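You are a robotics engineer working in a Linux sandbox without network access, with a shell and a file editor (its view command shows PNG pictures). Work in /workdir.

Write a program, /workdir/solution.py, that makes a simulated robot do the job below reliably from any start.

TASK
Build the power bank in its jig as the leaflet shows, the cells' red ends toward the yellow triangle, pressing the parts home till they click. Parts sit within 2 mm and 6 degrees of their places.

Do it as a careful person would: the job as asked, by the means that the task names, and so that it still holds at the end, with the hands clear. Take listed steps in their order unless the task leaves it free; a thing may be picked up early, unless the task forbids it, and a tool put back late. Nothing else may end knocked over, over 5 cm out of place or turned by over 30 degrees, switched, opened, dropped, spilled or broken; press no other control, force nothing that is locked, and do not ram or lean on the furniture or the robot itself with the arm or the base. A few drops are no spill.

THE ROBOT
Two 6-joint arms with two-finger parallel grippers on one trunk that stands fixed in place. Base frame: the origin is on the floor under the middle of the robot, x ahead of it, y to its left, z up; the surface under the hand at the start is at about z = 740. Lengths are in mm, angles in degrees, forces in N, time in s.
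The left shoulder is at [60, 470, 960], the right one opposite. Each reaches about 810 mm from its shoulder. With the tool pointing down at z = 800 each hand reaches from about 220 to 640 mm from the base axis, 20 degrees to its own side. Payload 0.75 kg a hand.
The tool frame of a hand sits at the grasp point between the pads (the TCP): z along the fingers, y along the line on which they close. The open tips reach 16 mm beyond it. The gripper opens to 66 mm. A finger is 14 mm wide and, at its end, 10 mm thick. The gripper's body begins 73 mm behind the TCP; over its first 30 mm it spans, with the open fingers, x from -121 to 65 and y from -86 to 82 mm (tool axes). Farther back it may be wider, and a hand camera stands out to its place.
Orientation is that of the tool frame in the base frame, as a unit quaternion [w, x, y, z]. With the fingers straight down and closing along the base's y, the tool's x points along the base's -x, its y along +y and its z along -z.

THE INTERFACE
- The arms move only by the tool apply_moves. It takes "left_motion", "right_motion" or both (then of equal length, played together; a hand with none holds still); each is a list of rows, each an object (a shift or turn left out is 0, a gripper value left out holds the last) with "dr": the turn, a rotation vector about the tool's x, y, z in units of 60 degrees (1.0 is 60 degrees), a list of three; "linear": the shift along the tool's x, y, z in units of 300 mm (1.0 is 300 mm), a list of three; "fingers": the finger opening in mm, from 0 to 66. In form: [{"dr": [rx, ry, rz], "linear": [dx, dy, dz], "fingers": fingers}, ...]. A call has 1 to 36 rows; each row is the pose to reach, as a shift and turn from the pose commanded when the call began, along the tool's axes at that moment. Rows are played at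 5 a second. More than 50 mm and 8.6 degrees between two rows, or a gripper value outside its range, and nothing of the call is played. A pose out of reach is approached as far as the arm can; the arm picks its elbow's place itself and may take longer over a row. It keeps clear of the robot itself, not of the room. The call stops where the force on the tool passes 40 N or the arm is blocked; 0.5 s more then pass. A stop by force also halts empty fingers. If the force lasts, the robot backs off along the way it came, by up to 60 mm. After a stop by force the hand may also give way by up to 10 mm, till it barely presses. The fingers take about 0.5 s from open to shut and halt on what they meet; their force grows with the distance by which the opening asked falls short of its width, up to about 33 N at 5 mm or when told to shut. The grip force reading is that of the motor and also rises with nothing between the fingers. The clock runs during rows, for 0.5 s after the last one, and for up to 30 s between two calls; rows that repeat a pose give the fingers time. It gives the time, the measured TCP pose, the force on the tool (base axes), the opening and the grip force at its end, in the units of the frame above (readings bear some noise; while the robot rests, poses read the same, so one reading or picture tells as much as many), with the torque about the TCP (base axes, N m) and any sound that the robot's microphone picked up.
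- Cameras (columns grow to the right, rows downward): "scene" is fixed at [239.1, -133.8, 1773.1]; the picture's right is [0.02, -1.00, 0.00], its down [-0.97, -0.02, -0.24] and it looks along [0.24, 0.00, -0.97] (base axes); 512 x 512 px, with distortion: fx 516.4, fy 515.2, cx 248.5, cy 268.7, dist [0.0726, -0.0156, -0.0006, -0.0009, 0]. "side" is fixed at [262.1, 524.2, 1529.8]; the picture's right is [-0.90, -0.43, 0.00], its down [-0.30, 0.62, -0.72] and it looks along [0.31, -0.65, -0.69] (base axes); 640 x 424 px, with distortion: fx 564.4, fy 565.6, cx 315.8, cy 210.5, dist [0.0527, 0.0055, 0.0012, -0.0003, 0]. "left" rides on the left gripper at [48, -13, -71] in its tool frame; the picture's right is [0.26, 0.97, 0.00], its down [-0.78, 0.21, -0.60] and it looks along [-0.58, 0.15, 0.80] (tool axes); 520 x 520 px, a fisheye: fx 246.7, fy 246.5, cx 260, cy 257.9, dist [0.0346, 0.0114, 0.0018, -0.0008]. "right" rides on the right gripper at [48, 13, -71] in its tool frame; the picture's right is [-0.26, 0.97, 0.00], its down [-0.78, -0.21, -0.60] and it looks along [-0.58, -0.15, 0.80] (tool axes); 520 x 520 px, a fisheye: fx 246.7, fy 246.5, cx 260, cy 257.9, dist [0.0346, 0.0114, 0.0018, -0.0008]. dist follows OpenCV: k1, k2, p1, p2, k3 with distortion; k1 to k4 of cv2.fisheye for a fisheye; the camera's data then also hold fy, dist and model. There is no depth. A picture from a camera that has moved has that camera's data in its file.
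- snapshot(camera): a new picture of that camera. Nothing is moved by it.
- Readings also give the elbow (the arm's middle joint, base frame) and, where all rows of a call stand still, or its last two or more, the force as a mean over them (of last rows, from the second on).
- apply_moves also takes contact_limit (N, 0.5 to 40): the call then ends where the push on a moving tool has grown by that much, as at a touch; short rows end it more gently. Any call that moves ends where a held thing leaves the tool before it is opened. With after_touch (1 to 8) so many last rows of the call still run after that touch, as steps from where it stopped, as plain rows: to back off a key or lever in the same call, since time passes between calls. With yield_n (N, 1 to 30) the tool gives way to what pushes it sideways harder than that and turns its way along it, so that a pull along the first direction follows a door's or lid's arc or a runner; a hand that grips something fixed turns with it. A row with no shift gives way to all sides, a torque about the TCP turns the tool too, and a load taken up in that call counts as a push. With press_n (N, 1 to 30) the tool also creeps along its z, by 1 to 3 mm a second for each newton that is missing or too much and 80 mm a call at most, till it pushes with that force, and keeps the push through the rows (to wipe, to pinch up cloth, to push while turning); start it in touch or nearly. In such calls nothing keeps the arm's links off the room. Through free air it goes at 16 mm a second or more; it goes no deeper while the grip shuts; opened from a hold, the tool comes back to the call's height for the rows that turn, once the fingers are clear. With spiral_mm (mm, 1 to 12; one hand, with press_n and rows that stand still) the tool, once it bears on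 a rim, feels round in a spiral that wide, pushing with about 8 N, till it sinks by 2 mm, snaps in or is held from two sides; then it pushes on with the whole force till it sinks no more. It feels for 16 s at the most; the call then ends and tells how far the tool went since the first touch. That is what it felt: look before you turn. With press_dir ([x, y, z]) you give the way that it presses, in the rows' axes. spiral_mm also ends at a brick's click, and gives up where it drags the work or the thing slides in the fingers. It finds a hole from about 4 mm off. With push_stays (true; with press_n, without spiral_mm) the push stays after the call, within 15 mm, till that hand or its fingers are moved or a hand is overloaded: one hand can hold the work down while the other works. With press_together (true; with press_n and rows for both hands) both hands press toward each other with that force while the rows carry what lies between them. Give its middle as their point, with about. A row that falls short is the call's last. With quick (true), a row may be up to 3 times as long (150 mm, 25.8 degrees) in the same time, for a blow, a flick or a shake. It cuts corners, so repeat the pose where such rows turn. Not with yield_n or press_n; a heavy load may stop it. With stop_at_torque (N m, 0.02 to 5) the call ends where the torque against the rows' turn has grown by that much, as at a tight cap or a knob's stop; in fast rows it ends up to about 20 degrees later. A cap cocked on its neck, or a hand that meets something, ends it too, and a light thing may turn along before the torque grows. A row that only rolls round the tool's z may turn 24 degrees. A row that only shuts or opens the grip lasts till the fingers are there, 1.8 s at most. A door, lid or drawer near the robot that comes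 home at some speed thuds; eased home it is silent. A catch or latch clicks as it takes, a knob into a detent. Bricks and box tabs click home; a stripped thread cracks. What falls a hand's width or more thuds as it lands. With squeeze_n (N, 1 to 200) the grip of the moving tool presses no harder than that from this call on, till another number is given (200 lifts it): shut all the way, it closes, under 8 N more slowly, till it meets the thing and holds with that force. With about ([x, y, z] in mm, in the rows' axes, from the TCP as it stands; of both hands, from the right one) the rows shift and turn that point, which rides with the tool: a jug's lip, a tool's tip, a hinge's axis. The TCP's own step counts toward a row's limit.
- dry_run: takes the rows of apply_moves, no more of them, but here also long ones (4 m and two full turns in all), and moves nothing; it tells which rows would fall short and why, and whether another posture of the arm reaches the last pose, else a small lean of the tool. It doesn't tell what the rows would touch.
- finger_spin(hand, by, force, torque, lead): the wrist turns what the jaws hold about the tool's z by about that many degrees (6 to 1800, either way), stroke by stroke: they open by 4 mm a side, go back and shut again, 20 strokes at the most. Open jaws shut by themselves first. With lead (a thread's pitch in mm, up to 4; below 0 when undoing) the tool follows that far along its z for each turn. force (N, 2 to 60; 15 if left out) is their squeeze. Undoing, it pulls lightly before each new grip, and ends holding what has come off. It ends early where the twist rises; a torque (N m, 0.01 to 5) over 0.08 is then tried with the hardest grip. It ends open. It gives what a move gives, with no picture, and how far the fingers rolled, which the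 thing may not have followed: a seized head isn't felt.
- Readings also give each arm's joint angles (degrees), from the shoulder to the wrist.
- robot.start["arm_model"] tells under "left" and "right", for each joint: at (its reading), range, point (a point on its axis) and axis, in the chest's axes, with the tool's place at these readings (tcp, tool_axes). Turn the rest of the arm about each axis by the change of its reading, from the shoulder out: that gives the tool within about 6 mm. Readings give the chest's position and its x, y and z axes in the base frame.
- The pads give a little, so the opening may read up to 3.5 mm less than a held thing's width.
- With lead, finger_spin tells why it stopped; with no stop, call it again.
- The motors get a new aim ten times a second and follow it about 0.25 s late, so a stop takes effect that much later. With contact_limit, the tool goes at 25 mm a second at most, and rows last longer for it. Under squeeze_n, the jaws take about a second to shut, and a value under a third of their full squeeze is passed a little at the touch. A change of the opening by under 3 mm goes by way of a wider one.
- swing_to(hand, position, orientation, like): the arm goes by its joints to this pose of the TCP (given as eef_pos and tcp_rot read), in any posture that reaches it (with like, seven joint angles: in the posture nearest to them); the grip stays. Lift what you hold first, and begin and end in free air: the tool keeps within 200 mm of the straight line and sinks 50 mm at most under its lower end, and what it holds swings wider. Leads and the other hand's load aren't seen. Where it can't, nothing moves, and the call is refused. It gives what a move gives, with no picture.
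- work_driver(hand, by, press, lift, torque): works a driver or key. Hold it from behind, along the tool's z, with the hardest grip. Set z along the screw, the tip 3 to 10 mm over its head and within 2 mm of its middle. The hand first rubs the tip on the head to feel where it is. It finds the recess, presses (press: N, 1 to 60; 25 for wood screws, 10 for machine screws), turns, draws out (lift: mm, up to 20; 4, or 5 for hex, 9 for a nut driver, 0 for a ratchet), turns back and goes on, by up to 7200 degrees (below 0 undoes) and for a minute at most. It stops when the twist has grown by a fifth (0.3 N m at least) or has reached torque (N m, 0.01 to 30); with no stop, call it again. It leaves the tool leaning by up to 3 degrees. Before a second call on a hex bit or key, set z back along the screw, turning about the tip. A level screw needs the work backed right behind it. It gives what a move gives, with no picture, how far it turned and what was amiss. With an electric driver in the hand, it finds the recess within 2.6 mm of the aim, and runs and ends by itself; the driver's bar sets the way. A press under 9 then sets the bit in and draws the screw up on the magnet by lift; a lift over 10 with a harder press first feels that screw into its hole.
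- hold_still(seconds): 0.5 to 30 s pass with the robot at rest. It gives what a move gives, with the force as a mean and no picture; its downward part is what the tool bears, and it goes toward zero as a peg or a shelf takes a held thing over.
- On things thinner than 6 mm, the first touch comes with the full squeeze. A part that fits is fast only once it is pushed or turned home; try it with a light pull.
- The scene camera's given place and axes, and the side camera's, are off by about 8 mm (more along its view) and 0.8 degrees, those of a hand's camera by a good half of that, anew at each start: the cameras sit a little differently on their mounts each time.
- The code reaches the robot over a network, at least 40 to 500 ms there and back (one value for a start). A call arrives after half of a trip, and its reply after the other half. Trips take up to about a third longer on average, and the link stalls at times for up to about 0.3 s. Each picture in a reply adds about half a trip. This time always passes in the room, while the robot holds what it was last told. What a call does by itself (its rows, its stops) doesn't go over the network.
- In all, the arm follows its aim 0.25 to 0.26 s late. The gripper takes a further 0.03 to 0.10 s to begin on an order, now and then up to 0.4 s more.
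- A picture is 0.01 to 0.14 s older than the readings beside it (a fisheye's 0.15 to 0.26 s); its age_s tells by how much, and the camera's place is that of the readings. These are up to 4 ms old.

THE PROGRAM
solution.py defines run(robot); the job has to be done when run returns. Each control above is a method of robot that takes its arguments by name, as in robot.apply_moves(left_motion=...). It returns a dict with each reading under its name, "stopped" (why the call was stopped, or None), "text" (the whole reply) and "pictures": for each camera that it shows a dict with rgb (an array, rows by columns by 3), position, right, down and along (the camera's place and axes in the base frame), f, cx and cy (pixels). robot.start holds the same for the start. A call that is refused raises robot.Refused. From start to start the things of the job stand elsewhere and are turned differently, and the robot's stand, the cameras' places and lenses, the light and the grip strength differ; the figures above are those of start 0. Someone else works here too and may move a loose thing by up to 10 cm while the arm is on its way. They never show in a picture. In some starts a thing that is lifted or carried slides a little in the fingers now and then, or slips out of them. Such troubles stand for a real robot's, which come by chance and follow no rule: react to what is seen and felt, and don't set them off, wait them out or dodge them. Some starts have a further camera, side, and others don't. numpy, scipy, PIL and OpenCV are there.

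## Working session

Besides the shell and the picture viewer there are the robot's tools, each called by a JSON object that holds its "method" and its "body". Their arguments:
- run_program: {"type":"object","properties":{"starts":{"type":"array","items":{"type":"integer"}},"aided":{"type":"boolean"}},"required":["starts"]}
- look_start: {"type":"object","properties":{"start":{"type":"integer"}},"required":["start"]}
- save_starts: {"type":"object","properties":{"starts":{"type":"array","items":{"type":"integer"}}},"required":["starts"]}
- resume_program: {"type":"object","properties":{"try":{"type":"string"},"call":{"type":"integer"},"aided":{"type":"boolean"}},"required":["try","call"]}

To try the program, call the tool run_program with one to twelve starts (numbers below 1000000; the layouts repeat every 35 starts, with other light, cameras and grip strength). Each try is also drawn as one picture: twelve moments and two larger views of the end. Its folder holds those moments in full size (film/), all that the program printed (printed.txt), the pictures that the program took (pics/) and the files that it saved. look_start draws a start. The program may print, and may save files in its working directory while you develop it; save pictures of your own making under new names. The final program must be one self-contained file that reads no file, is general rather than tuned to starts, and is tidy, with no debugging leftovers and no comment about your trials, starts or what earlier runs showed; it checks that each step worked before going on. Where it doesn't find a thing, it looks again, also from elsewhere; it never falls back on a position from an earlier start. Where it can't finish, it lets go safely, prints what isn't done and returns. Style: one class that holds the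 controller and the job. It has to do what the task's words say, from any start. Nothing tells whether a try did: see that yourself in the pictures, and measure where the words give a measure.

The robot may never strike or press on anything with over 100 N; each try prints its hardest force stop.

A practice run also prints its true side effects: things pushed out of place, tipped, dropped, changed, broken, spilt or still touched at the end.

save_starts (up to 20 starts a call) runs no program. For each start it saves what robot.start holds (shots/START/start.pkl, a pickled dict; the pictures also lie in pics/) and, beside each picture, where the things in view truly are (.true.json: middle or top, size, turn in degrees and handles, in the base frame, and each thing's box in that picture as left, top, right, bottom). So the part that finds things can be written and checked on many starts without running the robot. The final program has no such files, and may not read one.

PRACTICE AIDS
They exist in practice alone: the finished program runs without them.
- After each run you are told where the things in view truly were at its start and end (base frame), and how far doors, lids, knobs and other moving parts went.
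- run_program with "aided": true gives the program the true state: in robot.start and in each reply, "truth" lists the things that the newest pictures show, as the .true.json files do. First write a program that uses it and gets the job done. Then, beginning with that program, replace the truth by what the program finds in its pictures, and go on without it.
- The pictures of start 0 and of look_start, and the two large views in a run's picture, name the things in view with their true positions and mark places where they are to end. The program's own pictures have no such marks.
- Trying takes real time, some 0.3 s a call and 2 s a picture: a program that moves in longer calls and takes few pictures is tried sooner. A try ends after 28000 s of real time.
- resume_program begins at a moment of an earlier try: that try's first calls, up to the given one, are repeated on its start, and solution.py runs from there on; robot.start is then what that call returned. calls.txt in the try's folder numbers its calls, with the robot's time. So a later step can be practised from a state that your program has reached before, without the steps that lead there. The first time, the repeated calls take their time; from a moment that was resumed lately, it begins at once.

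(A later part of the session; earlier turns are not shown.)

```bash
cd /workdir; cat src/g_search.py; cat src/i_sight.py
```

```text
# --------------------------------------------------------------------- search

def level_grid(pose, length, width, grain):
    """Points that cover a rectangle around a pose, row by row along its x."""
    x, y = np.meshgrid(*[np.arange(-size / 2, size / 2, grain) for size in (length, width)], indexing="ij")
    return apply(pose, np.stack([x, y, 0 * x], -1))


def rendered(bodies, origin, grid):
    """The colours that bodies show from an origin toward a grid of points, and which body shows them."""
    _, colours, owners, _ = cast(bodies, origin, unit(grid - origin).reshape(-1, 3))
    return colours.reshape(grid.shape).astype(np.float32), owners.reshape(grid.shape[:2])


def spot_fixture(view, bodies):
    """The pose on the table in which bodies given about the origin best match a picture, and how well."""
    length, width, _ = 2 * bodies[0].model.high + 32
    patch = level_grid(np.eye(4), length, width, 4)
    pattern = rendered(bodies + [body(DESK, shift(-700, 0, -TABLE))], 1e4 * UP, patch)[0] @ OPPONENT.T
    tones, best = cv2.GaussianBlur(view.tones, None, 0.8), (0.0, None)
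    for yaw in range(0, 360, 4):
        grid = level_grid(shift(450, 0, TABLE + 10) @ turn(z=yaw), 860, 860, 4)
        scores = cv2.matchTemplate(sample(tones, project(view, grid)), pattern, cv2.TM_CCOEFF_NORMED)
        cell = np.unravel_index(scores.argmax(), scores.shape)
        if scores[cell] > best[0]:
            best = scores[cell], shift(*grid[cell][:2], TABLE) @ turn(z=yaw) @ shift(*-patch[0, 0])
    return best


def unhidden(view):
    """The mask of a picture's pixels that are not taken up by the fingers."""
    mask = view.usable.copy()
    for finger in view.fingers:
        for corners in finger.model.solids:
            between = (corners[:, None] + corners).reshape(-1, 3) / 2
            cv2.fillConvexPoly(mask, cv2.convexHull(project(view, apply(finger.pose, between)).astype(np.int32)), 0)
    return cv2.erode(mask, np.ones((9, 9), np.uint8))


def rough_fit(view, bodies):
    """The motion that lays the colours of bodies, and of the table around them, on a picture."""
    origin, mask = view.pose[:3, 3], unhidden(view).astype(np.float32)
    grid = np.vstack([level_grid(thing.pose, *(2 * thing.model.high[:2] + 50), 6).reshape(-1, 3)
                      for thing in bodies[:2]])
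    rays = unit(grid - origin)
    depth, colours, *_ = cast(bodies, origin, rays)
    points, expected = origin + depth[:, None] * rays, colours @ OPPONENT.T
    weights = (100 / depth) ** 2
    handle = shift(*np.average(points, 0, weights))
    tones = cv2.GaussianBlur(view.tones, None, 1.5)

    def likeness(step):
        pixels = project(view, apply(handle @ twist(step) @ inverse(handle), points))[None]
        share = weights * sample(mask, pixels)[0] + 1e-9
        first, second = (values - np.average(values, 0, share) for values in (sample(tones, pixels)[0], expected))
        scale = np.sqrt(share @ (first ** 2).sum(1) * (share @ (second ** 2).sum(1)) + 1e-9)
        return share @ (first * second).sum(1) / scale

    step = max((np.array([x, y, 0, 0, 0, 0.0]) for x, y in product(range(-36, 37, 12), repeat=2)), key=likeness)
    best = likeness(step)
    for size in (6, 6, 6, 3, 3, 3, 3, 1.5, 1.5, 1.5, 1.5, 0.7, 0.7, 0.7):
        for change in np.vstack([np.eye(6), -np.eye(6)]) * size * spread(1, 1, 1, 0.4, 0.4, 0.4):
            score = likeness(step + change)
            if score > best:
                step, best = step + change, score
    return handle @ twist(step) @ inverse(handle)


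def plan_view(view, scenery, grid):
    """A picture laid on a level grid, in the models' light, beside what the known things would show there."""
    def showing(*models):
        return np.isin(owners, [index for index, thing in enumerate(scenery) if any(thing.model is m for m in models)])

    expected, owners = rendered(scenery, view.pose[:3, 3], grid)
    pixels = project(view, grid)
    seen = sample(view.rgb, pixels).astype(np.float32)
    visible = (sample(unhidden(view), pixels, cv2.INTER_NEAREST) > 0) & (owners >= 0)
    ratio, tray = seen / np.maximum(expected, 1), visible & showing(TRAY)
    wood = visible & showing(DESK) & (seen[..., 0] > 1.2 * seen[..., 2]) & (seen[..., 0] > seen[..., 1])
    gain = np.median(ratio[wood if wood.sum() > 500 else visible], 0) if visible.any() else np.ones(3, np.float32)
    if tray.sum() > 500:
        expected[tray] *= np.median(ratio[tray], 0) / gain
    barred = showing(*[thing.model for thing in scenery if thing.barred])
    return Record(seen=seen / gain, expected=expected, visible=visible & ~barred, ground=showing(DESK, TRAY), grid=grid,
                  origin=view.pose[:3, 3], novelty=sample(view.novelty, pixels))


def evidence(plan, colour):
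    """How far each point of a plan view has changed toward a colour, from 0 to 1."""
    change, toward = (plan.seen - plan.expected) @ OPPONENT.T, (np.float32(colour) - plan.expected) @ OPPONENT.T
    size = np.maximum(np.linalg.norm(toward, axis=-1), 30)
    share = (change * toward).sum(-1) / size ** 2
    aside = np.linalg.norm(change - share[..., None] * toward, axis=-1) / size
    return np.clip(np.minimum(share, 1.1) - 0.8 * aside, 0, 1) * plan.visible


def regions(mask, closing, area):
    """The convex outlines of the large regions of a mask."""
    mask = cv2.morphologyEx(mask.astype(np.uint8), cv2.MORPH_OPEN, np.ones((3, 3), np.uint8))
    mask = cv2.morphologyEx(mask, cv2.MORPH_CLOSE, np.ones((closing, closing), np.uint8))
    contours = cv2.findContours(mask, cv2.RETR_EXTERNAL, cv2.CHAIN_APPROX_SIMPLE)[0]
    return [cv2.convexHull(contour) for contour in contours if cv2.contourArea(contour) > area]


def prism(corners, bottom, top):
    return np.array([(x, y, z) for x, y in corners for z in (bottom, top)])


def obstacles_in(plan):
    """The board of another job with its load, and the leaflets, which lean back from their front edges."""
    def corners_of(contour):
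        return plan.grid[tuple(cv2.approxPolyDP(contour, 2, True)[:, 0, ::-1].T)][:, :2]

    found, board = [], np.zeros(plan.ground.shape, np.uint8)
    bare = cv2.erode(plan.ground.astype(np.uint8), np.ones((7, 7), np.uint8)) > 0
    blue = regions((evidence(plan, BLUE) > 0.6) & (plan.seen[..., 2] > 1.15 * plan.seen[..., 0]) & bare, 9, 1200)
    if blue:
        rim = cv2.boxPoints(cv2.minAreaRect(np.vstack(blue)))
        cv2.fillConvexPoly(board, rim.astype(np.int32), 1)
        for size, height in ((1, 5), (13, 25)):
            for outer in regions(cv2.erode(board, np.ones((size, size), np.uint8)), 1, 100):
                found.append(body(shape((BLUE, prism(corners_of(outer), TABLE, TABLE + height))), np.eye(4), True))
    for contour in regions((evidence(plan, PAPER) > 0.4) & (board == 0) & bare, 5, 1200):
        corners = corners_of(contour)
        sides = np.roll(corners, -1, 0) - corners
        backs = unit(np.stack([-sides[:, 1], sides[:, 0]], 1))
        backs *= np.sign(((corners.mean(0) - corners) * backs).sum(1))[:, None]
        front = (np.linalg.norm(sides, axis=1) * backs[:, 0] ** 3).argmax()
        edge = np.array([corners[front], corners[front] + sides[front]])
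        solid = np.vstack([prism(edge, TABLE, TABLE + 2), prism(edge + 175 * backs[front], TABLE, TABLE + 245)])
        found.append(body(shape((PAPER, solid)), np.eye(4), True))
    return found


def candidates(plan, sort, count):
    """The likeliest places of a kind of part in a plan view, each turned along its longest side."""
    grain = np.linalg.norm(plan.grid[1, 0] - plan.grid[0, 0])
    bare = cv2.erode(plan.ground.astype(np.float32), np.ones((3, 3)))
    signs = evidence(plan, sort.colour) * plan.novelty * (0.5 + 0.5 * bare)
    length, width = np.sort(sort.model.high[:2] - sort.model.low[:2])[::-1] / grain
    reach = int(length / 2 + 9 / grain)
    x, y = np.indices((2 * reach + 1,) * 2) - reach
    scores = []
    for yaw in np.arange(0, 180, 10) * DEG:
        along, across = np.abs(x * np.cos(yaw) + y * np.sin(yaw)), np.abs(y * np.cos(yaw) - x * np.sin(yaw))
        beyond = np.maximum(along - length / 2, across - width / 2) * grain
        inside, around = beyond < 0, (beyond > 2) & (beyond < 8)
        scores.append(cv2.filter2D(signs, -1, inside / inside.sum() - around / around.sum()))
    yaws = 10 * np.argmax(scores, 0) - 90 * (sort.model.high[1] > sort.model.high[0])
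    scores, found = np.max(scores, 0), []
    for _ in range(count):
        cell = np.unravel_index(scores.argmax(), scores.shape)
        if scores[cell] > 0.06:
            found.append(Record(pose=shift(*plan.grid[cell]) @ turn(z=yaws[cell]), score=scores[cell]))
        scores[np.linalg.norm(plan.grid - plan.grid[cell], axis=-1) < max(length * grain * 0.6, 14)] = 0
    return found


def red_end_first(views, pose):
    """A cell's pose without any roll, turned end for end if the pictures show the red end behind."""
    redness = 0.0
    for view in views:
        toward = (view.pose[:3, 3] - pose[:3, 3]) @ pose[:3, :3] * (0, 1, 1)
        ends = apply(pose, np.array([[(side * x, 0, 0) for x in range(26, 32)] for side in (1, -1)]) + 9 * unit(toward))
        pixels = project(view, ends)
        if sample(unhidden(view), pixels, cv2.INTER_NEAREST).all():
            red, green, _ = np.moveaxis(sample(view.rgb, pixels) + 1.0, -1, 0)
            redness += np.median(np.log(red / green), 1) @ (1, -1)
    pose = pose @ turn(x=-np.arctan2(pose[2, 1], pose[2, 2]) / DEG)
    return pose @ turn(z=180) if redness < -0.5 else pose


def placings(plan, sort, margin):
    """The poses on a plan view's level in which a kind of part best explains its colours.

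    They are sought up to margin cells from the middle of the view.
    """
    seen, ground, own = (np.float32(colours) @ OPPONENT.T for colours in (plan.seen, plan.expected, sort.colour))
    unexplained = np.minimum(((seen - ground) ** 2).sum(-1), ((own - ground) ** 2).sum(-1))
    visible = plan.visible.astype(np.float32)
    layers = np.dstack([seen, unexplained - (seen ** 2).sum(-1)]).astype(np.float32) * visible[..., None]
    patch, middle, found = plan.grid[margin:-margin, margin:-margin], plan.grid.mean((0, 1)), []
    for stance in sort.stances:
        scores, poses = [], []
        for yaw in range(0, 360, 10):
            pose = standing(sort.model, shift(*middle) @ turn(z=yaw) @ stance, middle[2])
            colours, owners = rendered([body(sort.model, pose)], plan.origin, patch)
            tones = colours @ OPPONENT.T
            match = (cv2.matchTemplate(layers, np.dstack([2 * tones, owners >= 0]).astype(np.float32), cv2.TM_CCORR)
                     - cv2.matchTemplate(visible, (tones ** 2).sum(-1), cv2.TM_CCORR))
            cell = np.unravel_index(match.argmax(), match.shape)
            scores.append(match[cell])
            poses.append(shift(*(plan.grid[cell] - patch[0, 0])) @ pose)
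        before, after = np.roll(scores, 1), np.roll(scores, -1)
        peaks = np.flatnonzero((scores >= before) & (scores >= after))
        for index in sorted(peaks, key=lambda peak: -scores[peak])[:2]:
            yaw = 5 * (after - before)[index] / max(2 * scores[index] - (before + after)[index], 1e-6)
            found.append((scores[index], spun(poses[index], yaw)))
    best = max(score for score, _ in found)
    return [pose for score, pose in found if score >= best - 0.6 * abs(best)]


    # ------------------------------------------------------------------- sight

    def scenery(self, *without):
        """The bodies of all things whose place is known."""
        things = [thing for thing in [self.jig, self.tray] + self.parts
                  if thing.pose is not None and not any(thing is other for other in without)]
        fixed = [body(CRADLES, self.tray.pose), body(DESK, np.eye(4))]
        return [body(thing.model, thing.pose) for thing in things] + self.obstacles + fixed

    def aim_view(self, view):
        """Gives a hand camera's picture the pose that the calibration has for it."""
        arm = view.arm
        tool = self.hand(arm, view.joints)
        view.pose = tool @ camera_mount(arm.side, self.state[arm.slots])
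        view.fingers = finger_bodies(tool, view.gap)
        if arm.held:
            arm.held.pose = tool @ arm.held.in_hand

    def snapshot(self, arm):
        view = view_of(self.note(self.robot.snapshot(camera=arm.name))["pictures"][arm.name])
        rows, columns = np.indices(view.usable.shape)
        view.usable[(np.hypot(columns - view.centre[0], rows - view.centre[1]) > 285) | (rows > 450)] = 0
        view.arm, view.joints, view.gap = arm, arm.joints, arm.gap
        self.aim_view(view)
        return view

    def landmark_pose(self, landmark, state):
        x, y, yaw = state[landmark.slots]
        return shift(x, y, TABLE) @ turn(z=yaw)

    def learn(self, view, found, predict, floor):
        """Kalman update by a fit; predict gives the fitted thing in the camera's frame for a state."""
        handle = inverse(view.pose) @ found.handle @ twist(found.step)
        seen = inverse(view.pose) @ found.motion @ view.pose @ predict(self.state)
        damping = np.linalg.inv(np.eye(6) + found.information * floor ** 2)
        information, pull = damping @ found.information, damping @ found.pull
        prior, state = np.linalg.inv(self.covariance), self.state.copy()

        def offset(values):
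            return untwist(inverse(handle) @ predict(values) @ inverse(seen) @ handle)

        for _ in range(2):
            now = offset(state)
            slopes = np.array([offset(state + step) - now for step in np.eye(len(state)) * 0.01]).T / 0.01
            covariance = np.linalg.inv(prior + slopes.T @ information @ slopes)
            state = state + covariance @ (slopes.T @ (pull - information @ now) - prior @ (state - self.state))
        self.state, self.covariance = state, (covariance + covariance.T) / 2
        self.place_landmarks()

    def place_landmarks(self):
        """Puts the jig and the parts board where the calibration has them; the parts go along."""
        for landmark in (self.jig, self.tray):
            pose = self.landmark_pose(landmark, self.state)
            for part in self.parts:
                if part.pose is not None and part.done == (landmark is self.jig):
                    part.pose = pose @ inverse(landmark.pose) @ part.pose
            landmark.pose = pose

    def calibrate_mount(self, arm, views):
        """Finds where the camera sits from the fingers, which stay sharp in the mean of several pictures."""
        def mount(state):
            return camera_mount(arm.side, state[arm.slots])

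        view = Record(**vars(views[0]))
        view.tones, view.pose, view.fingers = np.mean([v.tones for v in views], 0), mount(self.state), []
        fingers = finger_bodies(np.eye(4), np.mean([v.gap for v in views]))
        trials = [fit([view], fingers[:2], fingers[2:] + [body(BACKDROP, np.eye(4))], shift(z=TIP),
                      spread(5, 5, 5, 0.5, 0.5, 0.5), 12, (8, 5, 3, 2), np.r_[depth * view.pose[:3, 2], 0, 0, 0])
< truncated lines 271-285 >
... 3, 1, 1, 1), 0, (6, 4, 3, 2), rigid=True)
        if found.score < 0.6:
            return False

        def predict(state):
            camera = self.hand(arm, view.joints, state) @ camera_mount(arm.side, state[arm.slots])
            return inverse(camera) @ self.landmark_pose(landmark, state)

        found.motion = found.motion @ guess
        self.learn(view, found, predict, spread(0.4, 0.4, 0.5, 0.2, 0.2, 0.15))
        self.aim_view(view)
        return True

    def look(self, arm):
        """A picture of a hand's camera, calibrated by the jig and the parts board in it."""
        self.place_landmarks()
        view = self.snapshot(arm)
        for landmark in (self.jig, self.tray):
            self.register(arm, view, landmark)
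        return view

    def viewpoint(self, arm, point, yaw, offset=(0, 0, 0)):
        """A tool pose that has a point at an offset, turned by yaw and leaning no more than the reach asks."""
        outward = turn(z=np.arctan2(*(point - arm.shoulder)[1::-1]) / DEG)
        for lean in range(0, 45, 5):
            pose = shift(*point) @ outward @ turn(y=-lean) @ inverse(outward) @ turn(z=yaw) @ DOWN
            pose = pose @ inverse(shift(*offset))
            if np.isfinite(self.strain(arm, pose)):
                return pose
        return None

    def overview(self, camera="scene"):
        """A picture of a fixed camera with both arms out of the way; what has changed since its first is marked."""
        if camera not in self.robot.start["pictures"]:
            raise Mishap(f"there is no {camera} camera")
        for arm in self.arms:
            self.park(arm)
        view = view_of(self.robot.snapshot(camera=camera)["pictures"][camera])
        change = cv2.GaussianBlur(view.tones - self.first_tones.setdefault(camera, view.tones), None, 1.5)
        view.novelty = np.clip(np.linalg.norm(change, axis=-1) / 6, 1, 3)
        if self.calibrated:
            self.align(view)
        return view

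    def find_fixtures(self, view):
        """Finds the jig and the parts board, up to the error in the camera's place, which both share."""
        stocked = [body(KINDS[name].model, stand_of(name)) for name in STANDS]
        for landmark, extras in ((self.tray, stocked), (self.jig, [])):
            score, pose = spot_fixture(view, [body(landmark.model, np.eye(4))] + extras)
            if score < 0.55:
                raise Mishap(f"the {landmark.name} is not to be seen")
            others = [body(thing.model, pose @ thing.pose) for thing in extras] + [body(DESK, np.eye(4))]
            pose = fit([view], [body(landmark.model, pose)], others, pose, spread(5, 5, 0.1, 0.1, 0.1, 3), 0,
                       (4, 3, 2), rigid=True).motion @ pose
            self.state[landmark.slots] = *pose[:2, 3], heading(pose)
            landmark.pose = self.landmark_pose(landmark, self.state)
        x, y = (self.jig.pose - self.tray.pose)[:2, 3] * DEG
        shared = np.array([[1, 0, -y], [0, 1, x], [0, 0, 1], [1, 0, 0], [0, 1, 0], [0, 0, 1]]) * (15, 15, 1.5)
        self.covariance[30:, 30:] = shared @ shared.T + np.diag([2, 2, 0.7] * 2) ** 2
        for part in self.parts:
            if part.name in STANDS:
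                part.pose = self.tray.pose @ stand_of(part.name)

    def calibrate(self, arm, views, landmarks):
        """Calibrates an arm by its pictures; tells in how many of them the first landmark was found."""
        for first in (1, 0):
            self.calibrate_mount(arm, views[first::2])
        found = 0
        for view in views:
            for landmark in landmarks:
                self.aim_view(view)
                guess = rough_fit(view, self.scenery()) if found < 4 else np.eye(4)
                found += self.register(arm, view, landmark, guess) and landmark is landmarks[0]
        return found

    def survey(self, arm, landmarks, stops):
        """Calibrates an arm from several stops, each an offset from the first landmark and a yaw."""
        self.take_turn(arm)
        for turned in (0, 25):
            views = []
            for *offset, yaw in stops:
                pose = self.viewpoint(arm, landmarks[0].pose[:3, 3] + offset, yaw - np.sign(yaw + 1) * turned)
                if pose is not None:
                    self.travel(arm, pose, (66, 24)[len(views) % 2])
                    views.append(self.snapshot(arm))
            if len(views) > 1 and self.calibrate(arm, views, landmarks) > 2:
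                return
        raise Mishap(f"the {arm.name} camera does not find the {landmarks[0].name}")

    def align(self, view):
        """Corrects the pose of a fixed camera by the jig and the parts board."""
        group = [body(landmark.model, landmark.pose) for landmark in (self.jig, self.tray)]
        found = fit([view], group, self.scenery(self.jig, self.tray), view.pose, spread(8, 8, 12, 1, 1, 1.5), 40,
                    (4, 3, 2), rigid=True)
        view.pose = inverse(found.motion) @ view.pose
        return found.score

    def map_obstacles(self, view):
        self.obstacles = []
        grid = level_grid(shift(self.tray.pose[0, 3] + 130, self.tray.pose[1, 3], TABLE + 2), 580, 1100, 2)
        self.obstacles = obstacles_in(plan_view(view, self.scenery(), grid))

    def prepare(self):
        """Finds the jig and the parts board, calibrates both arms and maps what stands around."""
        self.state, self.covariance, self.calibrated = np.zeros(36), np.diag(STATE_SPREAD ** 2), False
        for arm in self.arms:
            self.synchronise(arm)
        view = self.overview()
        try:
            self.find_fixtures(view)
        except Mishap:
            view = self.overview("side")
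            self.find_fixtures(view)
        self.map_obstacles(view)
        self.survey(self.left, (self.jig, self.tray), LEFT_STOPS)
        self.survey(self.right, (self.tray, self.jig), RIGHT_STOPS)
        self.calibrated = True
        self.map_obstacles(self.overview())

    # ----------------------------------------------------------- finding parts

    def lookouts(self, place):
        """Two arms with tool poses from which to see a place from different sides, best across its x axis."""
        point, options = place[:3, 3], []
        relief = [np.maximum(heights, TABLE + 24) for heights in relief_of(self.scenery())]
        for arm, yaw in product(self.arms, range(0, 360, 30)):
            pose = self.viewpoint(arm, point, yaw, (-15, 0, 45))
            if pose is not None:
                rise = max(finger_overlap(relief, pose, 66)[2] + 12, hand_overlap(relief, pose) + 5, 0)
                pose = shift(z=rise) @ pose
                sight = unit((pose @ camera_mount(arm.side, self.state[arm.slots]))[:3, 3] - point)
                roll = abs(self.solve(arm, pose)[5] - arm.joints[5])
                cost = 0.15 * self.strain(arm, pose) + rise / 20 + 0.3 * arm.parked + roll / 1000
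                cost += self.doubt(arm, pose) / 5
                options.append(Record(arm=arm, pose=pose, sight=sight, cost=cost))
        options = [option for option in options if np.isfinite(option.cost)]

        def cost_of(pair):
            first, second = pair
            between = first.sight - second.sight
            return (1.1 * first.cost + second.cost + 2 * (first.arm is not second.arm)
                    - 3 * abs(between @ place[:3, 0]) - 3 * np.linalg.norm(between))

        return min(product(options, options), key=cost_of, default=())

    def locate(self, part, views, place):
        """The best fit of a part near a place, whichever way it lies there; its last pose is favoured."""
        model, others = part.model, self.scenery(part)
        built = [body(thing.model, thing.pose) for thing in [self.jig] + [one for one in self.parts if one.done]]
        relief, size = relief_of(others), np.linalg.norm(model.high - model.low)
        level, grain = height_at(relief[0], place[:3, 3]), max(0.8, size / 70)
        grid = level_grid(shift(*place[:2, 3], min(level, TABLE + 45)), size + 75, size + 75, grain)
        plan = plan_view(views[0], others, grid)
        guesses = [(3, pose) for pose in (part.last_seen, self.seat_of(part))
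                   if pose is not None and np.hypot(*(pose - place)[:2, 3]) < 25]
        for pose in placings(plan, part.kind, int(25 / grain)):
            sight = pose[:3, 3] - plan.origin
            rise = min(height_at(relief[0], pose[:3, 3]), TABLE + 45) - grid[0, 0, 2]
            pose = shift(*(sight * rise / sight[2])) @ pose
            tilted, bonus = leaning(model, pose, relief), -4 * (pose[2, 2] < -0.5)
            guesses += [(bonus, pose)] + [(bonus, tilted)] * int(np.abs(apply(tilted - pose, model.corners)).max() > 2)

        def fitted(bonus, pose, sigma):
            found = fit(views, [body(model, pose)], others, shift(*pose[:3, 3]), sigma, 4, (7, 4, 3, 2))
            merit = (found.score - 0.3) * found.count + bonus if found.count else -np.inf
            merit -= 10 * max(intrusion(model, found.motion @ pose, built) - 3, 0)
            return Record(merit=merit, bonus=bonus, score=found.score, pose=found.motion @ pose)

        sigma = spread(3, 3, 1.5, 3, 3, 5)
        best = max((fitted(bonus, pose, keeping_level(pose, sigma)) for bonus, pose in guesses),
                   key=lambda found: found.merit)
        tilted = fitted(best.bonus, best.pose, sigma * 2)
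        best = tilted if tilted.score > best.score + 0.1 and tilted.merit > best.merit else best
        best.pose = red_end_first(views, best.pose) if model is CELL else self.likelier(part, best.pose)
        return best

    def likelier(self, part, pose):
        """Of the two poses in which a part looks alike, the one that it has reached with the lesser change.

        A part not seen before stands upright, or has toppled off the edge of the parts board.
        """
        def change(option):
            foot = (0, 0, part.model.low[2])
            if part.last_seen is None:
                return (np.abs(apply(inverse(self.tray.pose) @ option, foot)) - TRAY.high)[:2].max() - 50 * option[2, 2]
            turned = np.linalg.norm((option @ part.kind.twins - part.last_seen)[:, :3, :3], axis=(1, 2)).min()
            return turned + 0.02 * np.linalg.norm(apply(option, foot) - apply(part.last_seen, foot))

        return pose if part.kind.alike is None else min(pose, pose @ part.kind.alike, key=change)

    def grounded(self, part, pose, error=0.0):
        """A pose of a part; if it lies level, it is put on what it nearly stands on, which is higher by error."""
        level = pose[2, 3] + 3 - cast(self.scenery(part), pose[:3, 3] + 3 * UP, -UP[None])[0][0]
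        rested = standing(part.model, pose, max(level, TABLE) + error)
        return rested if lies_level(pose) and -2.5 - abs(error) < rested[2, 3] - pose[2, 3] < 8 else pose

    def misfit(self, part, pose, view):
        """How badly a part in a pose explains the colours in a picture, against how badly its absence does."""
        others = self.scenery(part)
        plan = plan_view(view, others, level_grid(shift(*pose[:3, 3]), 200, 200, 1.5))
        colours, owners = rendered([body(part.model, pose)] + others, plan.origin, plan.grid)
        covered = (owners == 0) & plan.visible
        errors = [np.linalg.norm((plan.seen - cv2.GaussianBlur(expected, None, 1)) @ OPPONENT.T, axis=-1)[covered].sum()
                  for expected in (np.where(covered[..., None], colours, plan.expected), plan.expected)]
        return (errors[0] + 1e-6) / (errors[1] + 1e-6)

    def inspect(self, part, place):
        """Looks at a place from two sides and fits a part there."""
        views = []
        for lookout in self.lookouts(place):
            self.take_turn(lookout.arm)
            self.travel(lookout.arm, lookout.pose, 66)
            views.append(self.look(lookout.arm))
            self.step.tried.append((lookout.arm, lookout.pose))
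        for view in views:
            self.aim_view(view)
        found = self.locate(part, views, place) if views else NOTHING
        if found.merit > 0 and min(self.misfit(part, found.pose, view) for view in views) > 1.25:
            found.merit = min(found.merit / 4, LEAST_MERIT - 1)
        return found

    def places_for(self, part, view):
        """The places in a picture where a part may lie."""
        grid = level_grid(shift(self.tray.pose[0, 3] + 110, self.tray.pose[1, 3] + 50, TABLE + 11), 600, 760, 1.5)
        return [spot.pose for spot in candidates(plan_view(view, self.scenery(part), grid), part.kind, 3)]

    def searched_places(self, part, view):
        """Where to look for a part: where it was, then where the scene camera and the hands see something like it."""
        if part.last_seen is not None:
            yield part.last_seen
        if view is not None:
            yield from self.places_for(part, view)[:1]
        yield from self.places_for(part, self.overview())
        for arm, landmark in ((self.right, self.tray), (self.left, self.jig)):
            for ahead in (-60, 100):
                pose = self.viewpoint(arm, landmark.pose[:3, 3] + (ahead, 0, 200), 0)
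                if pose is not None:
                    self.take_turn(arm)
                    self.travel(arm, pose, 66)
                    yield from self.places_for(part, self.look(arm))[:2]

    def find(self, part, view=None):
        """Inspects one place after the other till a part is found."""
        part.pose, best, tried = None, NOTHING, []
        for place in self.searched_places(part, view):
            if all(np.hypot(*(place - other)[:2, 3]) > 12 for other in tried):
                tried.append(place)
                best = max(best, self.inspect(part, place), key=lambda found: found.merit)
            enough = POOR_MATCH if best.merit > HIGH_MERIT else GOOD_MATCH - 0.04 * max(len(tried) - 2, 0)
            if best.score > enough and best.merit > LEAST_MERIT:
                break
        if best.score < POOR_MATCH:
            self.step.searches += 1
            raise Mishap(f"the {part.name} is not to be found")
        part.pose = part.last_seen = self.grounded(part, best.pose)
        part.doubtful |= part.pose[2, 2] < 0.7

    def take_stock(self):
        """Looks over the table and finds the loose parts that are not yet seen or have moved, large ones first."""
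        view = self.overview()
        for part in sorted(self.parts, key=lambda part: -np.prod(part.model.high - part.model.low)):
            unseen = part.pose is None or part.last_seen is None
            if not part.done and (unseen or self.misfit(part, part.pose, view) >= 1):
                self.lose(part)
                try:
                    self.find(part, view)
                except Mishap:
                    self.recover()

    def lose(self, part):
        """Forgets where a part is, except as the first place to look."""
        if part.pose is not None:
            part.pose, part.last_seen = None, part.pose
```

```bash
cd /workdir; cat src/f_grips.py; cat src/j_plan.py
```

```text
# ---------------------------------------------------------------------- grips

def skin(corners, spacing):
    """Points all over a solid with eight corners."""
    corners = corners.reshape(2, 2, 2, 3)
    counts = [int(np.linalg.norm(np.diff(corners, axis=axis), axis=-1).max() / spacing) + 2 for axis in range(3)]
    shares = np.array(list(product(*[np.linspace(0, 1, count) for count in counts])))
    shares = shares[((shares == 0) | (shares == 1)).any(1)]
    return np.einsum("in,jn,kn,ijkl->nl", *[np.array([1 - share, share]) for share in shares.T], corners)


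def surface(model, spacing):
    """Points all over a part, taken as a block; the upper shell is hollow."""
    return np.vstack([skin(solid, spacing) for solid in (model.solids if model is UPPER_SHELL else [model.corners])])


WEDGE = np.where(box(0, 1, 0, 1, 0, 1)[:, 2:], box(-1, 9, 0.4, 2, 0, TIP), box(-18.7, 18.9, 4.9, 23.6, -34, 0))
FINGER_SKIN = np.vstack([skin(box(-7, 7, 0, 10, 13, TIP), 1.8), skin(box(-7, 7, 0, 10, -8, 10), 3.6), skin(WEDGE, 5)])
HAND_SKIN = np.vstack([skin(solid, 12) for solid in (
    box(-40, 40, -86, 86, -110, -73), box(30, 65, -33, 33, -100, -62), box(-121, -40, -36, 36, -120, -73),
    box(-22, 29, -61, 61, -73, -38), box(-45, 45, -45, 45, -240, -120))])
HAND_ENDS = np.array([(-121, 0, -73, 1), (65, 0, -62, 1)])
CORNER, GRAIN = np.array([160.0, -520.0]), 0.5
MARGINS = (0.5, 1.5, 3.5, 8.0)
TRUNK_FRONT, TRUNK_TOP = 189.0, 822.0


def relief_of(bodies):
    """Height maps of bodies and of the robot's trunk, each grown sideways by one of the margins."""
    heights = np.full((1320, 1840), TABLE, np.float32)
    heights[:int((TRUNK_FRONT - CORNER[0]) / GRAIN)] = TRUNK_TOP
    for thing in bodies:
        model, (rot, place) = thing.model, (thing.pose[:3, :3], thing.pose[:3, 3])
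        for corners, planes in zip(model.solids, np.split(model.planes, model.starts[1:])):
            corners, normals = apply(thing.pose, corners), planes[:, :3] @ rot.T
            cells = np.round((corners[:, :2] - CORNER) / GRAIN).astype(np.int32)
            low, high = np.clip(cells.min(0), 0, heights.shape), np.clip(cells.max(0) + 1, 0, heights.shape)
            if (high <= low).any() or corners[:, 2].max() <= TABLE:
                continue
            x, y = (CORNER[axis] + GRAIN * np.arange(low[axis], high[axis]) for axis in (0, 1))
            top = np.full(high - low, corners[:, 2].max())
            for normal, offset in zip(normals, planes[:, 3] - normals @ place):
                if normal[2] > 0.1:
                    top = np.minimum(top, -(offset + normal[0] * x[:, None] + normal[1] * y) / normal[2])
            hull = cv2.convexHull((cells - low)[:, ::-1].copy())
            covered = cv2.fillConvexPoly(np.zeros(top.shape, np.uint8), hull, 1)
            window = heights[low[0]:high[0], low[1]:high[1]]
            np.maximum(window, top * covered, out=window, casting="unsafe")
    return [cv2.dilate(heights, np.ones((int(2 * margin / GRAIN) + 1,) * 2, np.uint8)) for margin in MARGINS]


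def height_at(heights, points):
    cells = np.clip(((points[..., :2] - CORNER) / GRAIN + 0.5).astype(int), 0, np.array(heights.shape) - 1)
    return heights[cells[..., 0], cells[..., 1]]


def overlap(maps, points):
    """For each height map, how far the points must rise to be above it."""
    cells = np.clip(((points[:, :2] - CORNER) / GRAIN + 0.5).astype(int), 0, np.array(maps[0].shape) - 1)
    return np.array([(heights[cells[:, 0], cells[:, 1]] - points[:, 2]).max() for heights in maps])


def finger_overlap(relief, tool, gap):
    fingers = FINGER_SKIN + (0, gap / 2, 0)
    return overlap(relief[:3], apply(tool, np.vstack([fingers, fingers * (1, -1, 1)])))


def hand_overlap(relief, tool):
    return overlap(relief[3:], apply(tool, HAND_SKIN))[0] + 4


def apart(sort, first, second):
    """How far the corners of a kind of part lie apart in two poses, on the level and in height."""
    corners = apply(first, sort.model.corners)
    gaps = np.array([np.abs(apply(second @ twin, sort.model.corners) - corners) for twin in sort.twins])
    gaps = gaps[(gaps ** 2).sum((1, 2)).argmin()]
    return np.hypot(gaps[:, 0], gaps[:, 1]).max(), gaps[:, 2].max()


def same_room(model, first, second):
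    """Whether a model takes up about the same room in two poses, whichever way round it is."""
    both = np.array([apply(inverse(one) @ other, model.points) for one, other in ((first, second), (second, first))])
    return np.maximum(model.low - both, both - model.high).max() < 3


def intrusion(model, pose, bodies):
    """How deep the middle of any solid of a model lies in other bodies."""
    middles, depths = apply(pose, [solid.mean(0) for solid in model.solids]), [0.0]
    for thing in bodies:
        heights = thing.model.planes[:, :3] @ apply(inverse(thing.pose), middles).T + thing.model.planes[:, 3:]
        depths.append(-np.maximum.reduceat(heights, thing.model.starts).min())
    return max(depths)


def lengthwise(model, pose):
    """A level pose in the middle of a model, with its x axis along the model's longest side."""
    length = np.argmax((model.high - model.low) * np.hypot(*pose[:2, :3]))
    return shift(*pose[:3, 3]) @ turn(z=np.arctan2(pose[1, length], pose[0, length]) / DEG)


def lies_level(pose):
    return np.abs(pose[2, :3]).max() > np.cos(1.5 * DEG)


def keeping_level(pose, sigma):
    """The spread of a fit in which a part that lies level is expected to stay so."""
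    return np.minimum(sigma, spread(99, 99, 99, 0.2, 0.2, 99)) if lies_level(pose) else sigma


def standing(model, pose, level):
    """A pose raised or lowered so that the model stands on a level."""
    return shift(z=level - apply(pose, model.points)[:, 2].min()) @ pose


def leaning(model, pose, relief):
    """The pose in which a model comes to rest when it is lowered onto a relief."""
    points = apply(pose, surface(model, 3))
    points = points[points[:, 2] < points[:, 2].min() + (10 if model is UPPER_SHELL else 1)]
    levers = np.c_[np.ones(len(points)), points[:, :2] - pose[:2, 3]]
    rise, along, across = linprog([1, 0, 0], -levers, points[:, 2] - height_at(relief[0], points),
                                  bounds=[(None, None), (-0.5, 0.5), (-0.5, 0.5)]).x
    return shift(*pose[:3, 3]) @ twist([0, 0, rise, across, -along, 0]) @ shift(*-pose[:3, 3]) @ pose


def grips(width, yaw, point, depth, cost=0.0, corner=0, pitches=(0, 8, 16, 24, 32, 40, 47), widest=66):
    """Ways to pinch a part at a point, which the pads cover by depth, from an opening of widest at the most.

    With yaw 0 the fingers close along the part's y. Leaning pads meet the point with
    their middle, or with their lower or upper corner if corner is 1 or -1.
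    """
    found = []
    for flip, pitch in product((0, 180), sorted({sign * pitch for pitch in pitches for sign in (1, -1)})):
        touch = np.array([np.sign(-pitch) * (6.5 - depth) * corner, 0, TIP - depth])
        pose = shift(*point) @ turn(z=yaw + flip) @ DOWN @ turn(y=pitch) @ shift(*-touch)
        found.append(Record(pose=pose, width=width, touch=touch, cost=cost, widest=widest))
    return found


def in_stances(stances, ways):
    """Grips that are given for a part as it lies in each of some stances."""
    return [Record(**dict(vars(way), pose=inverse(stance) @ way.pose)) for stance in stances for way in ways]


def tilting_grips(width, height, depth, corner):
    """Grips that lean so far that they can stand a part up or lay it down, from its top or its bottom."""
    return in_stances(FLAT, grips(width, 0, (0, 0, height), depth, 4, corner, (40, 45, 50, 56)))


def long_grips(width, places, height, depth, scale, cost=0, corner=0):
    """Grips across a long part; those far from its middle cost more."""
    return [way for x in places for way in grips(width, 0, (x, 0, height), depth, cost + (x / scale) ** 2, corner)]


def slanting_grips(top):
    """Grips across a shell whose walls end at top, with one finger lower than the other."""
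    return [way for roll in (11, -11, 18, -18) for x in (0, -25) for way in in_stances(
        [turn(x=roll)], grips(49, 0, (x, 0, top - abs(roll) * 0.42), 2.2, 9 - x / 10, 0, (0, 16, 32)))]


def kind(model, colour, ways, stances, press=None, **traits):
    """A kind of part, with its grips, the ways in which it can lie and the point at which it is pressed home.

    twins are turns that make no difference to it; alike is a turn that does, but cannot be seen.
    It meets the rim of its seat at rim above it and lies at rest above it till it is pressed;
    it is taken out again if it lies beside or above its seat by more than leeway.
    It is held with squeeze and pressed with force at the most. It rights itself when it is let go
    at a tilt of so many degrees. A load on a delicate part levers the charge board out of its catch.
    """
    usual = dict(twins=np.eye(4)[None], alike=None, rim=0.0, rest=1.0, leeway=(4, 14), squeeze=15, force=20,
                 tilt=0, delicate=False)
    return Record(model=model, colour=colour, grips=ways, stances=stances, press=press, **{**usual, **traits})


FLAT = (np.eye(4), turn(x=180))
ON_SIDE = (turn(y=90), turn(y=-90))
CELL_GRIPS = (long_grips(18, (0, 10, -10, 20, -20), 0, 2.5, 12) + long_grips(18, (0, 18, -18), 0, 1.2, 12, 6, 1))
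BOARD_GRIPS = grips(40, 0, (0, 0, -1.7), 0.9, 0, 1) + grips(22, 90, (0, 0, -1.7), 0.9, 1, 1)
INDICATOR_GRIPS = (grips(20, 0, (0, 0, 2), 2.2, 0, 1) + grips(12, 90, (0, 0, 2), 2.2, 0, 1)
                   + tilting_grips(20, 2.6, 1.2, 0)
                   + in_stances(ON_SIDE, grips(20, 0, (0, 0, 3), 2.2, 1, 1) + grips(9.6, 90, (0, 0, 3), 2.2, 1, 1)))
BUTTON_GRIPS = (grips(9, 0, (0, 0, 5), 2.2, 0, 1) + grips(9, 0, (0, 0, 6), 1.7, 4, 1, (0, 12, 24))
                + tilting_grips(9, 4, 2.2, -1)
                + in_stances(ON_SIDE[:1], long_grips(9, (0, 5, -5), 0, 2, 2.2, 1, 1)
                             + grips(15, 90, (0, 0, 0.5), 2, 1, 1)))
PANEL_GRIPS = ([way for y in (0, 6, -6) for way in grips(6, 90, (0, y, 7), 2.2, abs(y) / 6)]
               + grips(38.7, 0, (0, 0, 6), 2.5, 3, 1) + tilting_grips(38.7, 6, 1.2, -1)
               + in_stances(ON_SIDE, grips(18.6, 90, (0, 0, 0.8), 2, 1, 1) + grips(38.7, 0, (0, 0, 0), 1.3, 3, 1)))
WINDOW_GRIPS = grips(17, 90, (0, 0, 0.9), 1.3, 0, 1) + grips(25, 0, (0, 0, 0.9), 1.3, 0, 1)
LOWER_SHELL_GRIPS = (long_grips(47.8, (0, -25, -50), -1, 4, 25) + long_grips(47.8, (0, -25, 25), 2.5, 2, 25, 4)
                     + slanting_grips(4.5) + grips(2.9, 0, (-6, 0, 1.5), 3, 8, widest=11))
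UPPER_SHELL_GRIPS = (long_grips(47.8, (0, -20, -40), 0.5, 3.5, 11) + long_grips(47.8, (0,), 3, 2, 11, 4)
                     + slanting_grips(5.4) + long_grips(47.8, (0, 60), 4.9, 1.1, 25, 10)
                     + long_grips(47.8, (-66, -78, 76), 2.5, 2, 25, 4))
KINDS = {
    "lower shell": kind(LOWER_SHELL, RUST, LOWER_SHELL_GRIPS, FLAT, rim=7.1, rest=0, leeway=(2, 2), squeeze=25),
    "cell": kind(CELL, GREEN, CELL_GRIPS, FLAT[:1], (0, 0, 9), rest=7, force=24,
                 twins=np.array([turn(x=roll) for roll in (0, 8, -8, 16, -16, 22, -22, 28, -28, 33, -33)])),
    "charge board": kind(CHARGE_BOARD, NAVY, BOARD_GRIPS, FLAT, (0, 5, -0.6)),
    "indicator": kind(INDICATOR, (135, 138, 140), INDICATOR_GRIPS, FLAT + ON_SIDE, (0, -3.5, 4.3), alike=turn(z=180),
                      force=16, tilt=25, delicate=True),
    "button": kind(BUTTON, BLACK, BUTTON_GRIPS, FLAT + ON_SIDE[:1], (0, 1.5, 7.5), alike=turn(x=180), force=13,
                   tilt=13, delicate=True, twins=np.array([turn(z=yaw) for yaw in range(0, 360, 30)])),
    "torch panel": kind(TORCH_PANEL, WHITE, PANEL_GRIPS, FLAT + ON_SIDE, (0, 0, 9.3), alike=turn(x=180), rim=9.7,
                        rest=2, tilt=9),
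    "port panel": kind(PORT_PANEL, BLACK, PANEL_GRIPS, FLAT + ON_SIDE, (0, 0, 9.3), rim=9.7, rest=2, tilt=9),
    "upper shell": kind(UPPER_SHELL, ORANGE, UPPER_SHELL_GRIPS, FLAT, (0, 0, 5.4), rim=9.4, rest=2, leeway=(2.5, 4.2),
                        squeeze=25),
    "window": kind(WINDOW, BLACK, WINDOW_GRIPS, FLAT, (0, 0, 1.5), alike=turn(z=180))}

# The leaflet's steps: each part with the place of its middle above the lower shell's underside.
STEPS = (("lower shell", 0, 0, 6.7), ("cell", -23.1, 11, 11), ("cell", 45.4, 11, 11), ("cell", -23.1, -11, 11),
         ("cell", 45.4, -11, 11), ("charge board", -69.2, 0, 10.2), ("indicator", -69.2, 6.85, 14.1),
         ("button", -69.2, -12, 16.8), ("torch panel", 84.7, 0, 11.3), ("port panel", -84.7, 0, 11.3),
         ("upper shell", 0, 0, 16.6), ("window", -69.2, 6.85, 23.3))
BED = 19.4

# What is tried in turn when a part has popped out: a part to lift a little, so that its catch or
# that of the charge board can take again, and a part to press.
REMEDIES = ((None, "port panel"), (None, "torch panel"), (None, "port panel"), (None, "torch panel"),
            ("port panel", "port panel"), ("torch panel", "torch panel"), (None, "button"),
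            ("button", "indicator"), ("indicator", "indicator"), (None, "button"))

# Where the parts board has stands for parts.
STANDS = {"lower shell": (-52, 108), "upper shell": (-52, 28), "charge board": (100, 108), "indicator": (100, 50),
          "window": (100, -40)}


def stand_of(name):
    return shift(*STANDS[name], STAND - KINDS[name].model.low[2])


    # ---------------------------------------------------------------- planning

    def relief_around(self, part):
        """Height maps of what is around a part, with room above delicate parts and the ground as high as it lies.

        A daring step leaves the hand hardly any room.
        """
        bodies = self.scenery(part) + [body(other.model, shift(z=2.3) @ other.pose) for other in self.parts
                                       if other.done and other.kind.delicate and other is not part]
        relief, points = relief_of(bodies), apply(part.pose, skin(part.model.corners, 4))
        if points[:, 2].min() < TABLE + 12 and overlap(relief[:1], points)[0] < -1.5:
            relief = relief_of(bodies + [body(MAT, shift(*part.pose[:2, 3], points[:, 2].min()))])
        return relief[:3] + [relief[0] - 5] if self.step.daring else relief

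    def strain(self, arm, tools):
        """What tool poses cost for their lean; endless where the arm cannot work."""
        layout, tools = tools.shape[:-2], tools.reshape(-1, 4, 4)
        lean = np.arccos(np.clip(-tools[:, 2, 2], -1, 1)) / DEG
        clear = ((tools[:, 2] @ HAND_ENDS.T).min(1) > TABLE + 4) & (tools[:, 0, 3] > TRUNK_FRONT + 18)
        chosen = np.flatnonzero((lean < 52) & clear)
        farther = tools[chosen]
        farther[:, :2, 3] += (1 if self.step.daring else 7) * unit(farther[:, :2, 3] - arm.shoulder[:2])
        joints = self.solve(arm, farther)
        usable = within_reach(joints) & self.reaches(arm, shift(z=40) @ tools[chosen])
        costs = np.full(len(tools), np.inf)
        costs[chosen[usable]] = ((lean[chosen] / 12) ** 2 + np.maximum(np.abs(joints[:, 5]) - 140, 0) / 10)[usable]
        return costs.reshape(layout)

    def doubt(self, arm, tool):
        """What a tool pose costs for being like those that have been tried in this step already."""
        gaps = [np.abs(pose - tool)[:3] / (0.5, 0.5, 0.5, 12) for other, pose in self.step.tried if other is arm]
        return sum(4 / (1 + (gap ** 2).sum()) for gap in gaps)

    def hold(self, arm, grip, poses, strains, relief, rest=None):
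        """The cheapest way to have a part in a grip: which of its twin poses, the opening and the height.

        In its seat, where it will lie at rest above its pose, the part may be let go from higher up.
        """
        seating = rest is not None
        best = Record(cost=np.inf)
        for index in np.argsort(strains):
            if strains[index] >= best.cost:
                break
            tool = poses[index] @ grip.pose
            bulk, shut = hand_overlap(relief, tool), finger_overlap(relief, tool, grip.width)
            burden = strains[index] + self.doubt(arm, tool)
            for play, cost in ((10, 0), (6, 0.3), (2.5, 0.8)) if seating else ((16, 0), (9, 0.7), (4, 2.5)):
                gap = min(grip.width + play, grip.widest)
                depths = np.maximum(finger_overlap(relief, tool, gap), shut)
                if seating:
                    rise = max(depths[0] + 0.3, bulk, 0)
                    cost += burden + 0.4 * rise + 1.5 * max(rise - rest - 3.5, 0) if rise < 15 else np.inf
                else:
                    rise = 0
                    cost += burden + np.clip(depths + 0.3, 0, 1) @ (12, 3, 1) if bulk < 0 else np.inf
                    cost += np.inf if depths[0] > 1.5 else 0
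                if cost < best.cost:
                    best = Record(cost=cost, arm=arm, grip=grip, pose=poses[index], gap=gap, rise=rise, seating=seating)
        return best

    def free_spots(self, part, relief, stances):
        """Poses in which a part can be set down: on level ground between the arms, or a shell on its stand."""
        heights, model = relief[2][::4, ::4], part.model
        x, y = CORNER[:, None, None] + 4 * GRAIN * np.indices(heights.shape)
        room = sum(cv2.distanceTransform((np.abs(heights - level) < 0.3).astype(np.uint8), cv2.DIST_L2, 5)
                   for level in (TABLE, TABLE + 5)) * 4 * GRAIN
        room = np.minimum(room, x - self.tray.pose[0, 3] + TRAY.high[0])
        beyond = np.max([np.hypot(x - arm.shoulder[0], y - arm.shoulder[1]) for arm in self.arms], 0) - 575
        cost = np.where(room > 7, (np.maximum(beyond, 0) / 40) ** 2 + np.maximum(25 - room, 0) / 6, np.inf)
        foot, spots = surface(model, 2.5), []
        if model is LOWER_SHELL or model is UPPER_SHELL:
            stands = [self.tray.pose @ stand_of(part.name) @ turn(z=yaw) for yaw in (0, 180)]
            spots += [pose for pose in stands if overlap(relief[:1], apply(pose, foot))[0] < 0.5]
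        for index in range(14):
            cell = np.unravel_index(cost.argmin(), cost.shape)
            cost[np.hypot(x - x[cell], y - y[cell]) < (16 if index < 8 else 70)] = np.inf
            for stance, yaw in product(stances, range(0, 360, 30)):
                pose = standing(model, shift(x[cell], y[cell]) @ turn(z=yaw) @ stance, heights[cell])
                points = apply(pose, foot)
                if height_at(relief[2], points).max() - 0.3 < heights[cell] < height_at(relief[0], points).min() + 0.3:
                    spots.append(pose)
        return spots

    def route(self, part, spots, relief):
        """The cost and the first two holds of the cheapest way to a part's seat, by way of any of some spots.

        The costs of taking the part at each place, and of leaving it there, begin as bounds
        and are worked out only where the cheapest route leads. The longer that takes, the more
        a known step is preferred. Spots near the table's edge cost more.
        """
        sort, holder = part.kind, self.holder(part)
        choice = sort.grips + [part.grip] * bool(holder)
        ways, places = list(product(self.arms, choice)), [part.pose, self.seat_of(part)] + spots
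        tilts = [standing(part.model, turn(y=tilt), part.model.low[2]) for tilt in (sort.tilt, -sort.tilt) if tilt]
        twins, upright = np.vstack([sort.twins] + [sort.twins @ tilt for tilt in tilts]), len(sort.twins)
        tools = twins @ np.array([grip.pose for grip in choice])[:, None]
        strains = np.array([np.vstack([self.strain(arm, place @ tools) for arm in self.arms]) for place in places])
        strains[1] *= 2
        strains[2:] += np.reshape([max(self.tray.pose[0, 3] - 85 - spot[0, 3], 0) / 25 for spot in spots], (-1, 1, 1))
        strains[..., upright:] += 6
        strains[:2, :, upright:] = np.inf
        shares = np.array([grip.cost / 2 for _, grip in ways])
        costs = np.array([strains[..., :upright].min(2), strains.min(2)]) + shares
        costs[0, 1] = costs[1, 0] = np.inf
        holds, unknown = {}, np.ones(costs.shape)
        if holder:
            way = (1 + (holder is self.right)) * len(choice) - 1
            costs[0, 0], holds[0, 0, way] = np.where(np.arange(len(ways)) == way, 0, np.inf), None
            unknown[0, 0, way] = 0
        for count in range(1500):
            total, steps = cheapest_route(*(costs + unknown * max(count - 60, 0) / 30))
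            fresh = [step for step in steps if step not in holds]
            if not fresh:
                return Record(cost=total, holds=[holds[step] for step in steps[:2]],
                              least=costs[0, 0].min() + costs[1, 1].min() + DETOUR_COST)
            for leaving, place, way in fresh:
                burdens = strains[place, way, :len(twins) if leaving else upright]
                hold = self.hold(*ways[way], places[place] @ twins, burdens, relief, sort.rest if place == 1 else None)
                hold.place, unknown[leaving, place, way] = places[place], 0
                holds[leaving, place, way], costs[leaving, place, way] = hold, hold.cost + shares[way]
        return Record(cost=np.inf, holds=[], least=np.inf)

    def plan(self, part):
        """The holds at both ends of a part's next move: to its seat, or to a spot from which it is seated better."""
        relief = self.relief_around(part)
        if not self.holder(part) and np.isinf(self.easiest_hold(part, part.pose, relief).cost):
            return []
        best = self.route(part, [], relief)
        if not best.cost < best.least + DETOUR_COST:
            toppled = part.pose[2, 2] < 0.7 and len(part.kind.stances) > 2
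            spots = self.free_spots(part, relief, part.kind.stances if toppled else part.kind.stances[:1])
            best = min(best, self.route(part, spots, relief), key=lambda route: route.cost)
        return best.holds

    def turning_hold(self, part):
        """A hold askew across a part that cannot be taken as it lies; closing the fingers turns it."""
        model, relief, best = part.model, self.relief_around(part), Record(cost=np.inf)
        along = lengthwise(model, part.pose)
        extent = np.ptp(apply(inverse(along) @ part.pose, model.corners), axis=0)
        for skew, place in product((25, -25, 40, -40, 55, -55), (0, 0.25, -0.25)):
            width = extent[1] / np.cos(skew * DEG) + 14 * np.tan(abs(skew) * DEG)
            if width > 61:
                continue
            for grip in grips(width, skew, (place * extent[0], 0, 0), min(extent[2] / 3.6, 5), corner=1):
                grip.pose = inverse(part.pose) @ along @ grip.pose
                for arm in self.arms:
                    hold = self.hold(arm, grip, part.pose[None], self.strain(arm, part.pose @ grip.pose[None]), relief)
                    hold.cost, hold.skew = hold.cost + abs(skew) / 20 + 8 * abs(place), skew
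                    best = min(best, hold, key=lambda option: option.cost)
        return best

    def best_drag(self, part):
        """The best way to drag a part under the fingertips: off what it lies against, or nearer to the arms."""
        model, relief, best = part.model, self.relief_around(part), Record(cost=np.inf)
        along, tops = lengthwise(model, part.pose), relief_of([body(model, part.pose)])[0]
        core = apply(part.pose, np.clip(surface(model, 2), model.low + 1.5, model.high - 1.5))
        half, rolls = np.ptp(apply(inverse(along), core), axis=0) / 2, model is CELL
        places = np.array([(0, 0), (0.5, 0), (-0.5, 0), (1, 0), (-1, 0)] + [(0, 1), (0, -1)] * (not rolls)) * half[:2]
        for angle in (90, 270) if rolls else range(0, 360, 45):
            course = 20 * (along @ turn(z=angle))[:3, 0]
            moved = shift(*course * (0.5 if rolls else 0.8))
            if overlap(relief[:1], apply(moved, core))[0] > max(overlap(relief[:1], core)[0] + 0.5, 0):
                continue
            ways = []
            for place in places:
                point = apply(along, (*place, 0))
                point[2] = height_at(tops, point)
                point = apply(inverse(along), point - rolls * course / 4)
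                ways += [way for yaw in range(0, 180, 30) for way in grips(
                    0, yaw, point, 0, 5 * np.linalg.norm(place / half[:2]), 1, (0, 20, 30, 40, 46, 51))]
            drag, distance = self.fingertip(ways, along, relief, course), np.hypot(*((moved @ along)[:2, 3] - MIDDLE))
            drag.cost += min(self.easiest_hold(part, moved @ part.pose, relief).cost, 60) + distance / 20
            best = min(best, drag, key=lambda option: option.cost)
        return best

    def easiest_hold(self, part, pose, relief):
        """The cheapest way to take a part in a pose."""
        poses, best = pose @ part.kind.twins, Record(cost=np.inf)
        for arm, grip in product(self.arms, part.kind.grips):
            if grip.cost < best.cost:
                hold = self.hold(arm, grip, poses, self.strain(arm, poses @ grip.pose), relief)
                hold.cost += grip.cost
                best = min(best, hold, key=lambda option: option.cost)
        return best

    def choose_among_equals(self, part):
        """Lets a step use that one of the loose parts of its kind which is easiest to take."""
        equals = [one for one in self.parts if one.kind is part.kind and not one.done and one.pose is not None]
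        if len(equals) > 1:
            other = min(equals, key=lambda one: self.easiest_hold(one, one.pose, self.relief_around(one)).cost)
            part.pose, other.pose = other.pose, part.pose
            part.last_seen, other.last_seen = other.last_seen, part.last_seen

    def fingertip(self, ways, pose, relief, course=np.zeros(3)):
        """Of some ways to touch a part in a pose with shut fingers and go on by a course, the best one and its arm."""
        tools, best = pose @ [way.pose for way in ways], Record(cost=np.inf)
        for arm in self.arms:
            costs = np.maximum(self.strain(arm, tools), self.strain(arm, shift(*course) @ tools)) + 2 * arm.parked
            costs += np.abs(self.solve(arm, tools)[:, 5] - arm.joints[5]) / 200 + [way.cost for way in ways]
            for index in np.argsort(costs):
                if costs[index] >= best.cost:
                    break
                ends = tools[index], shift(*course) @ tools[index]
                depths = np.max([finger_overlap(relief, tool, 0) for tool in ends], 0)
                cost = costs[index] + np.clip(depths + 0.3, 0, 1) @ (60, 12, 2) + self.doubt(arm, ends[0])
                cost += 1000 * any(hand_overlap(relief, tool) > 0 for tool in ends)
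                if cost < best.cost:
                    best = Record(cost=cost, arm=arm, pose=ends[0], touch=ways[index].touch, course=course)
        return best
```

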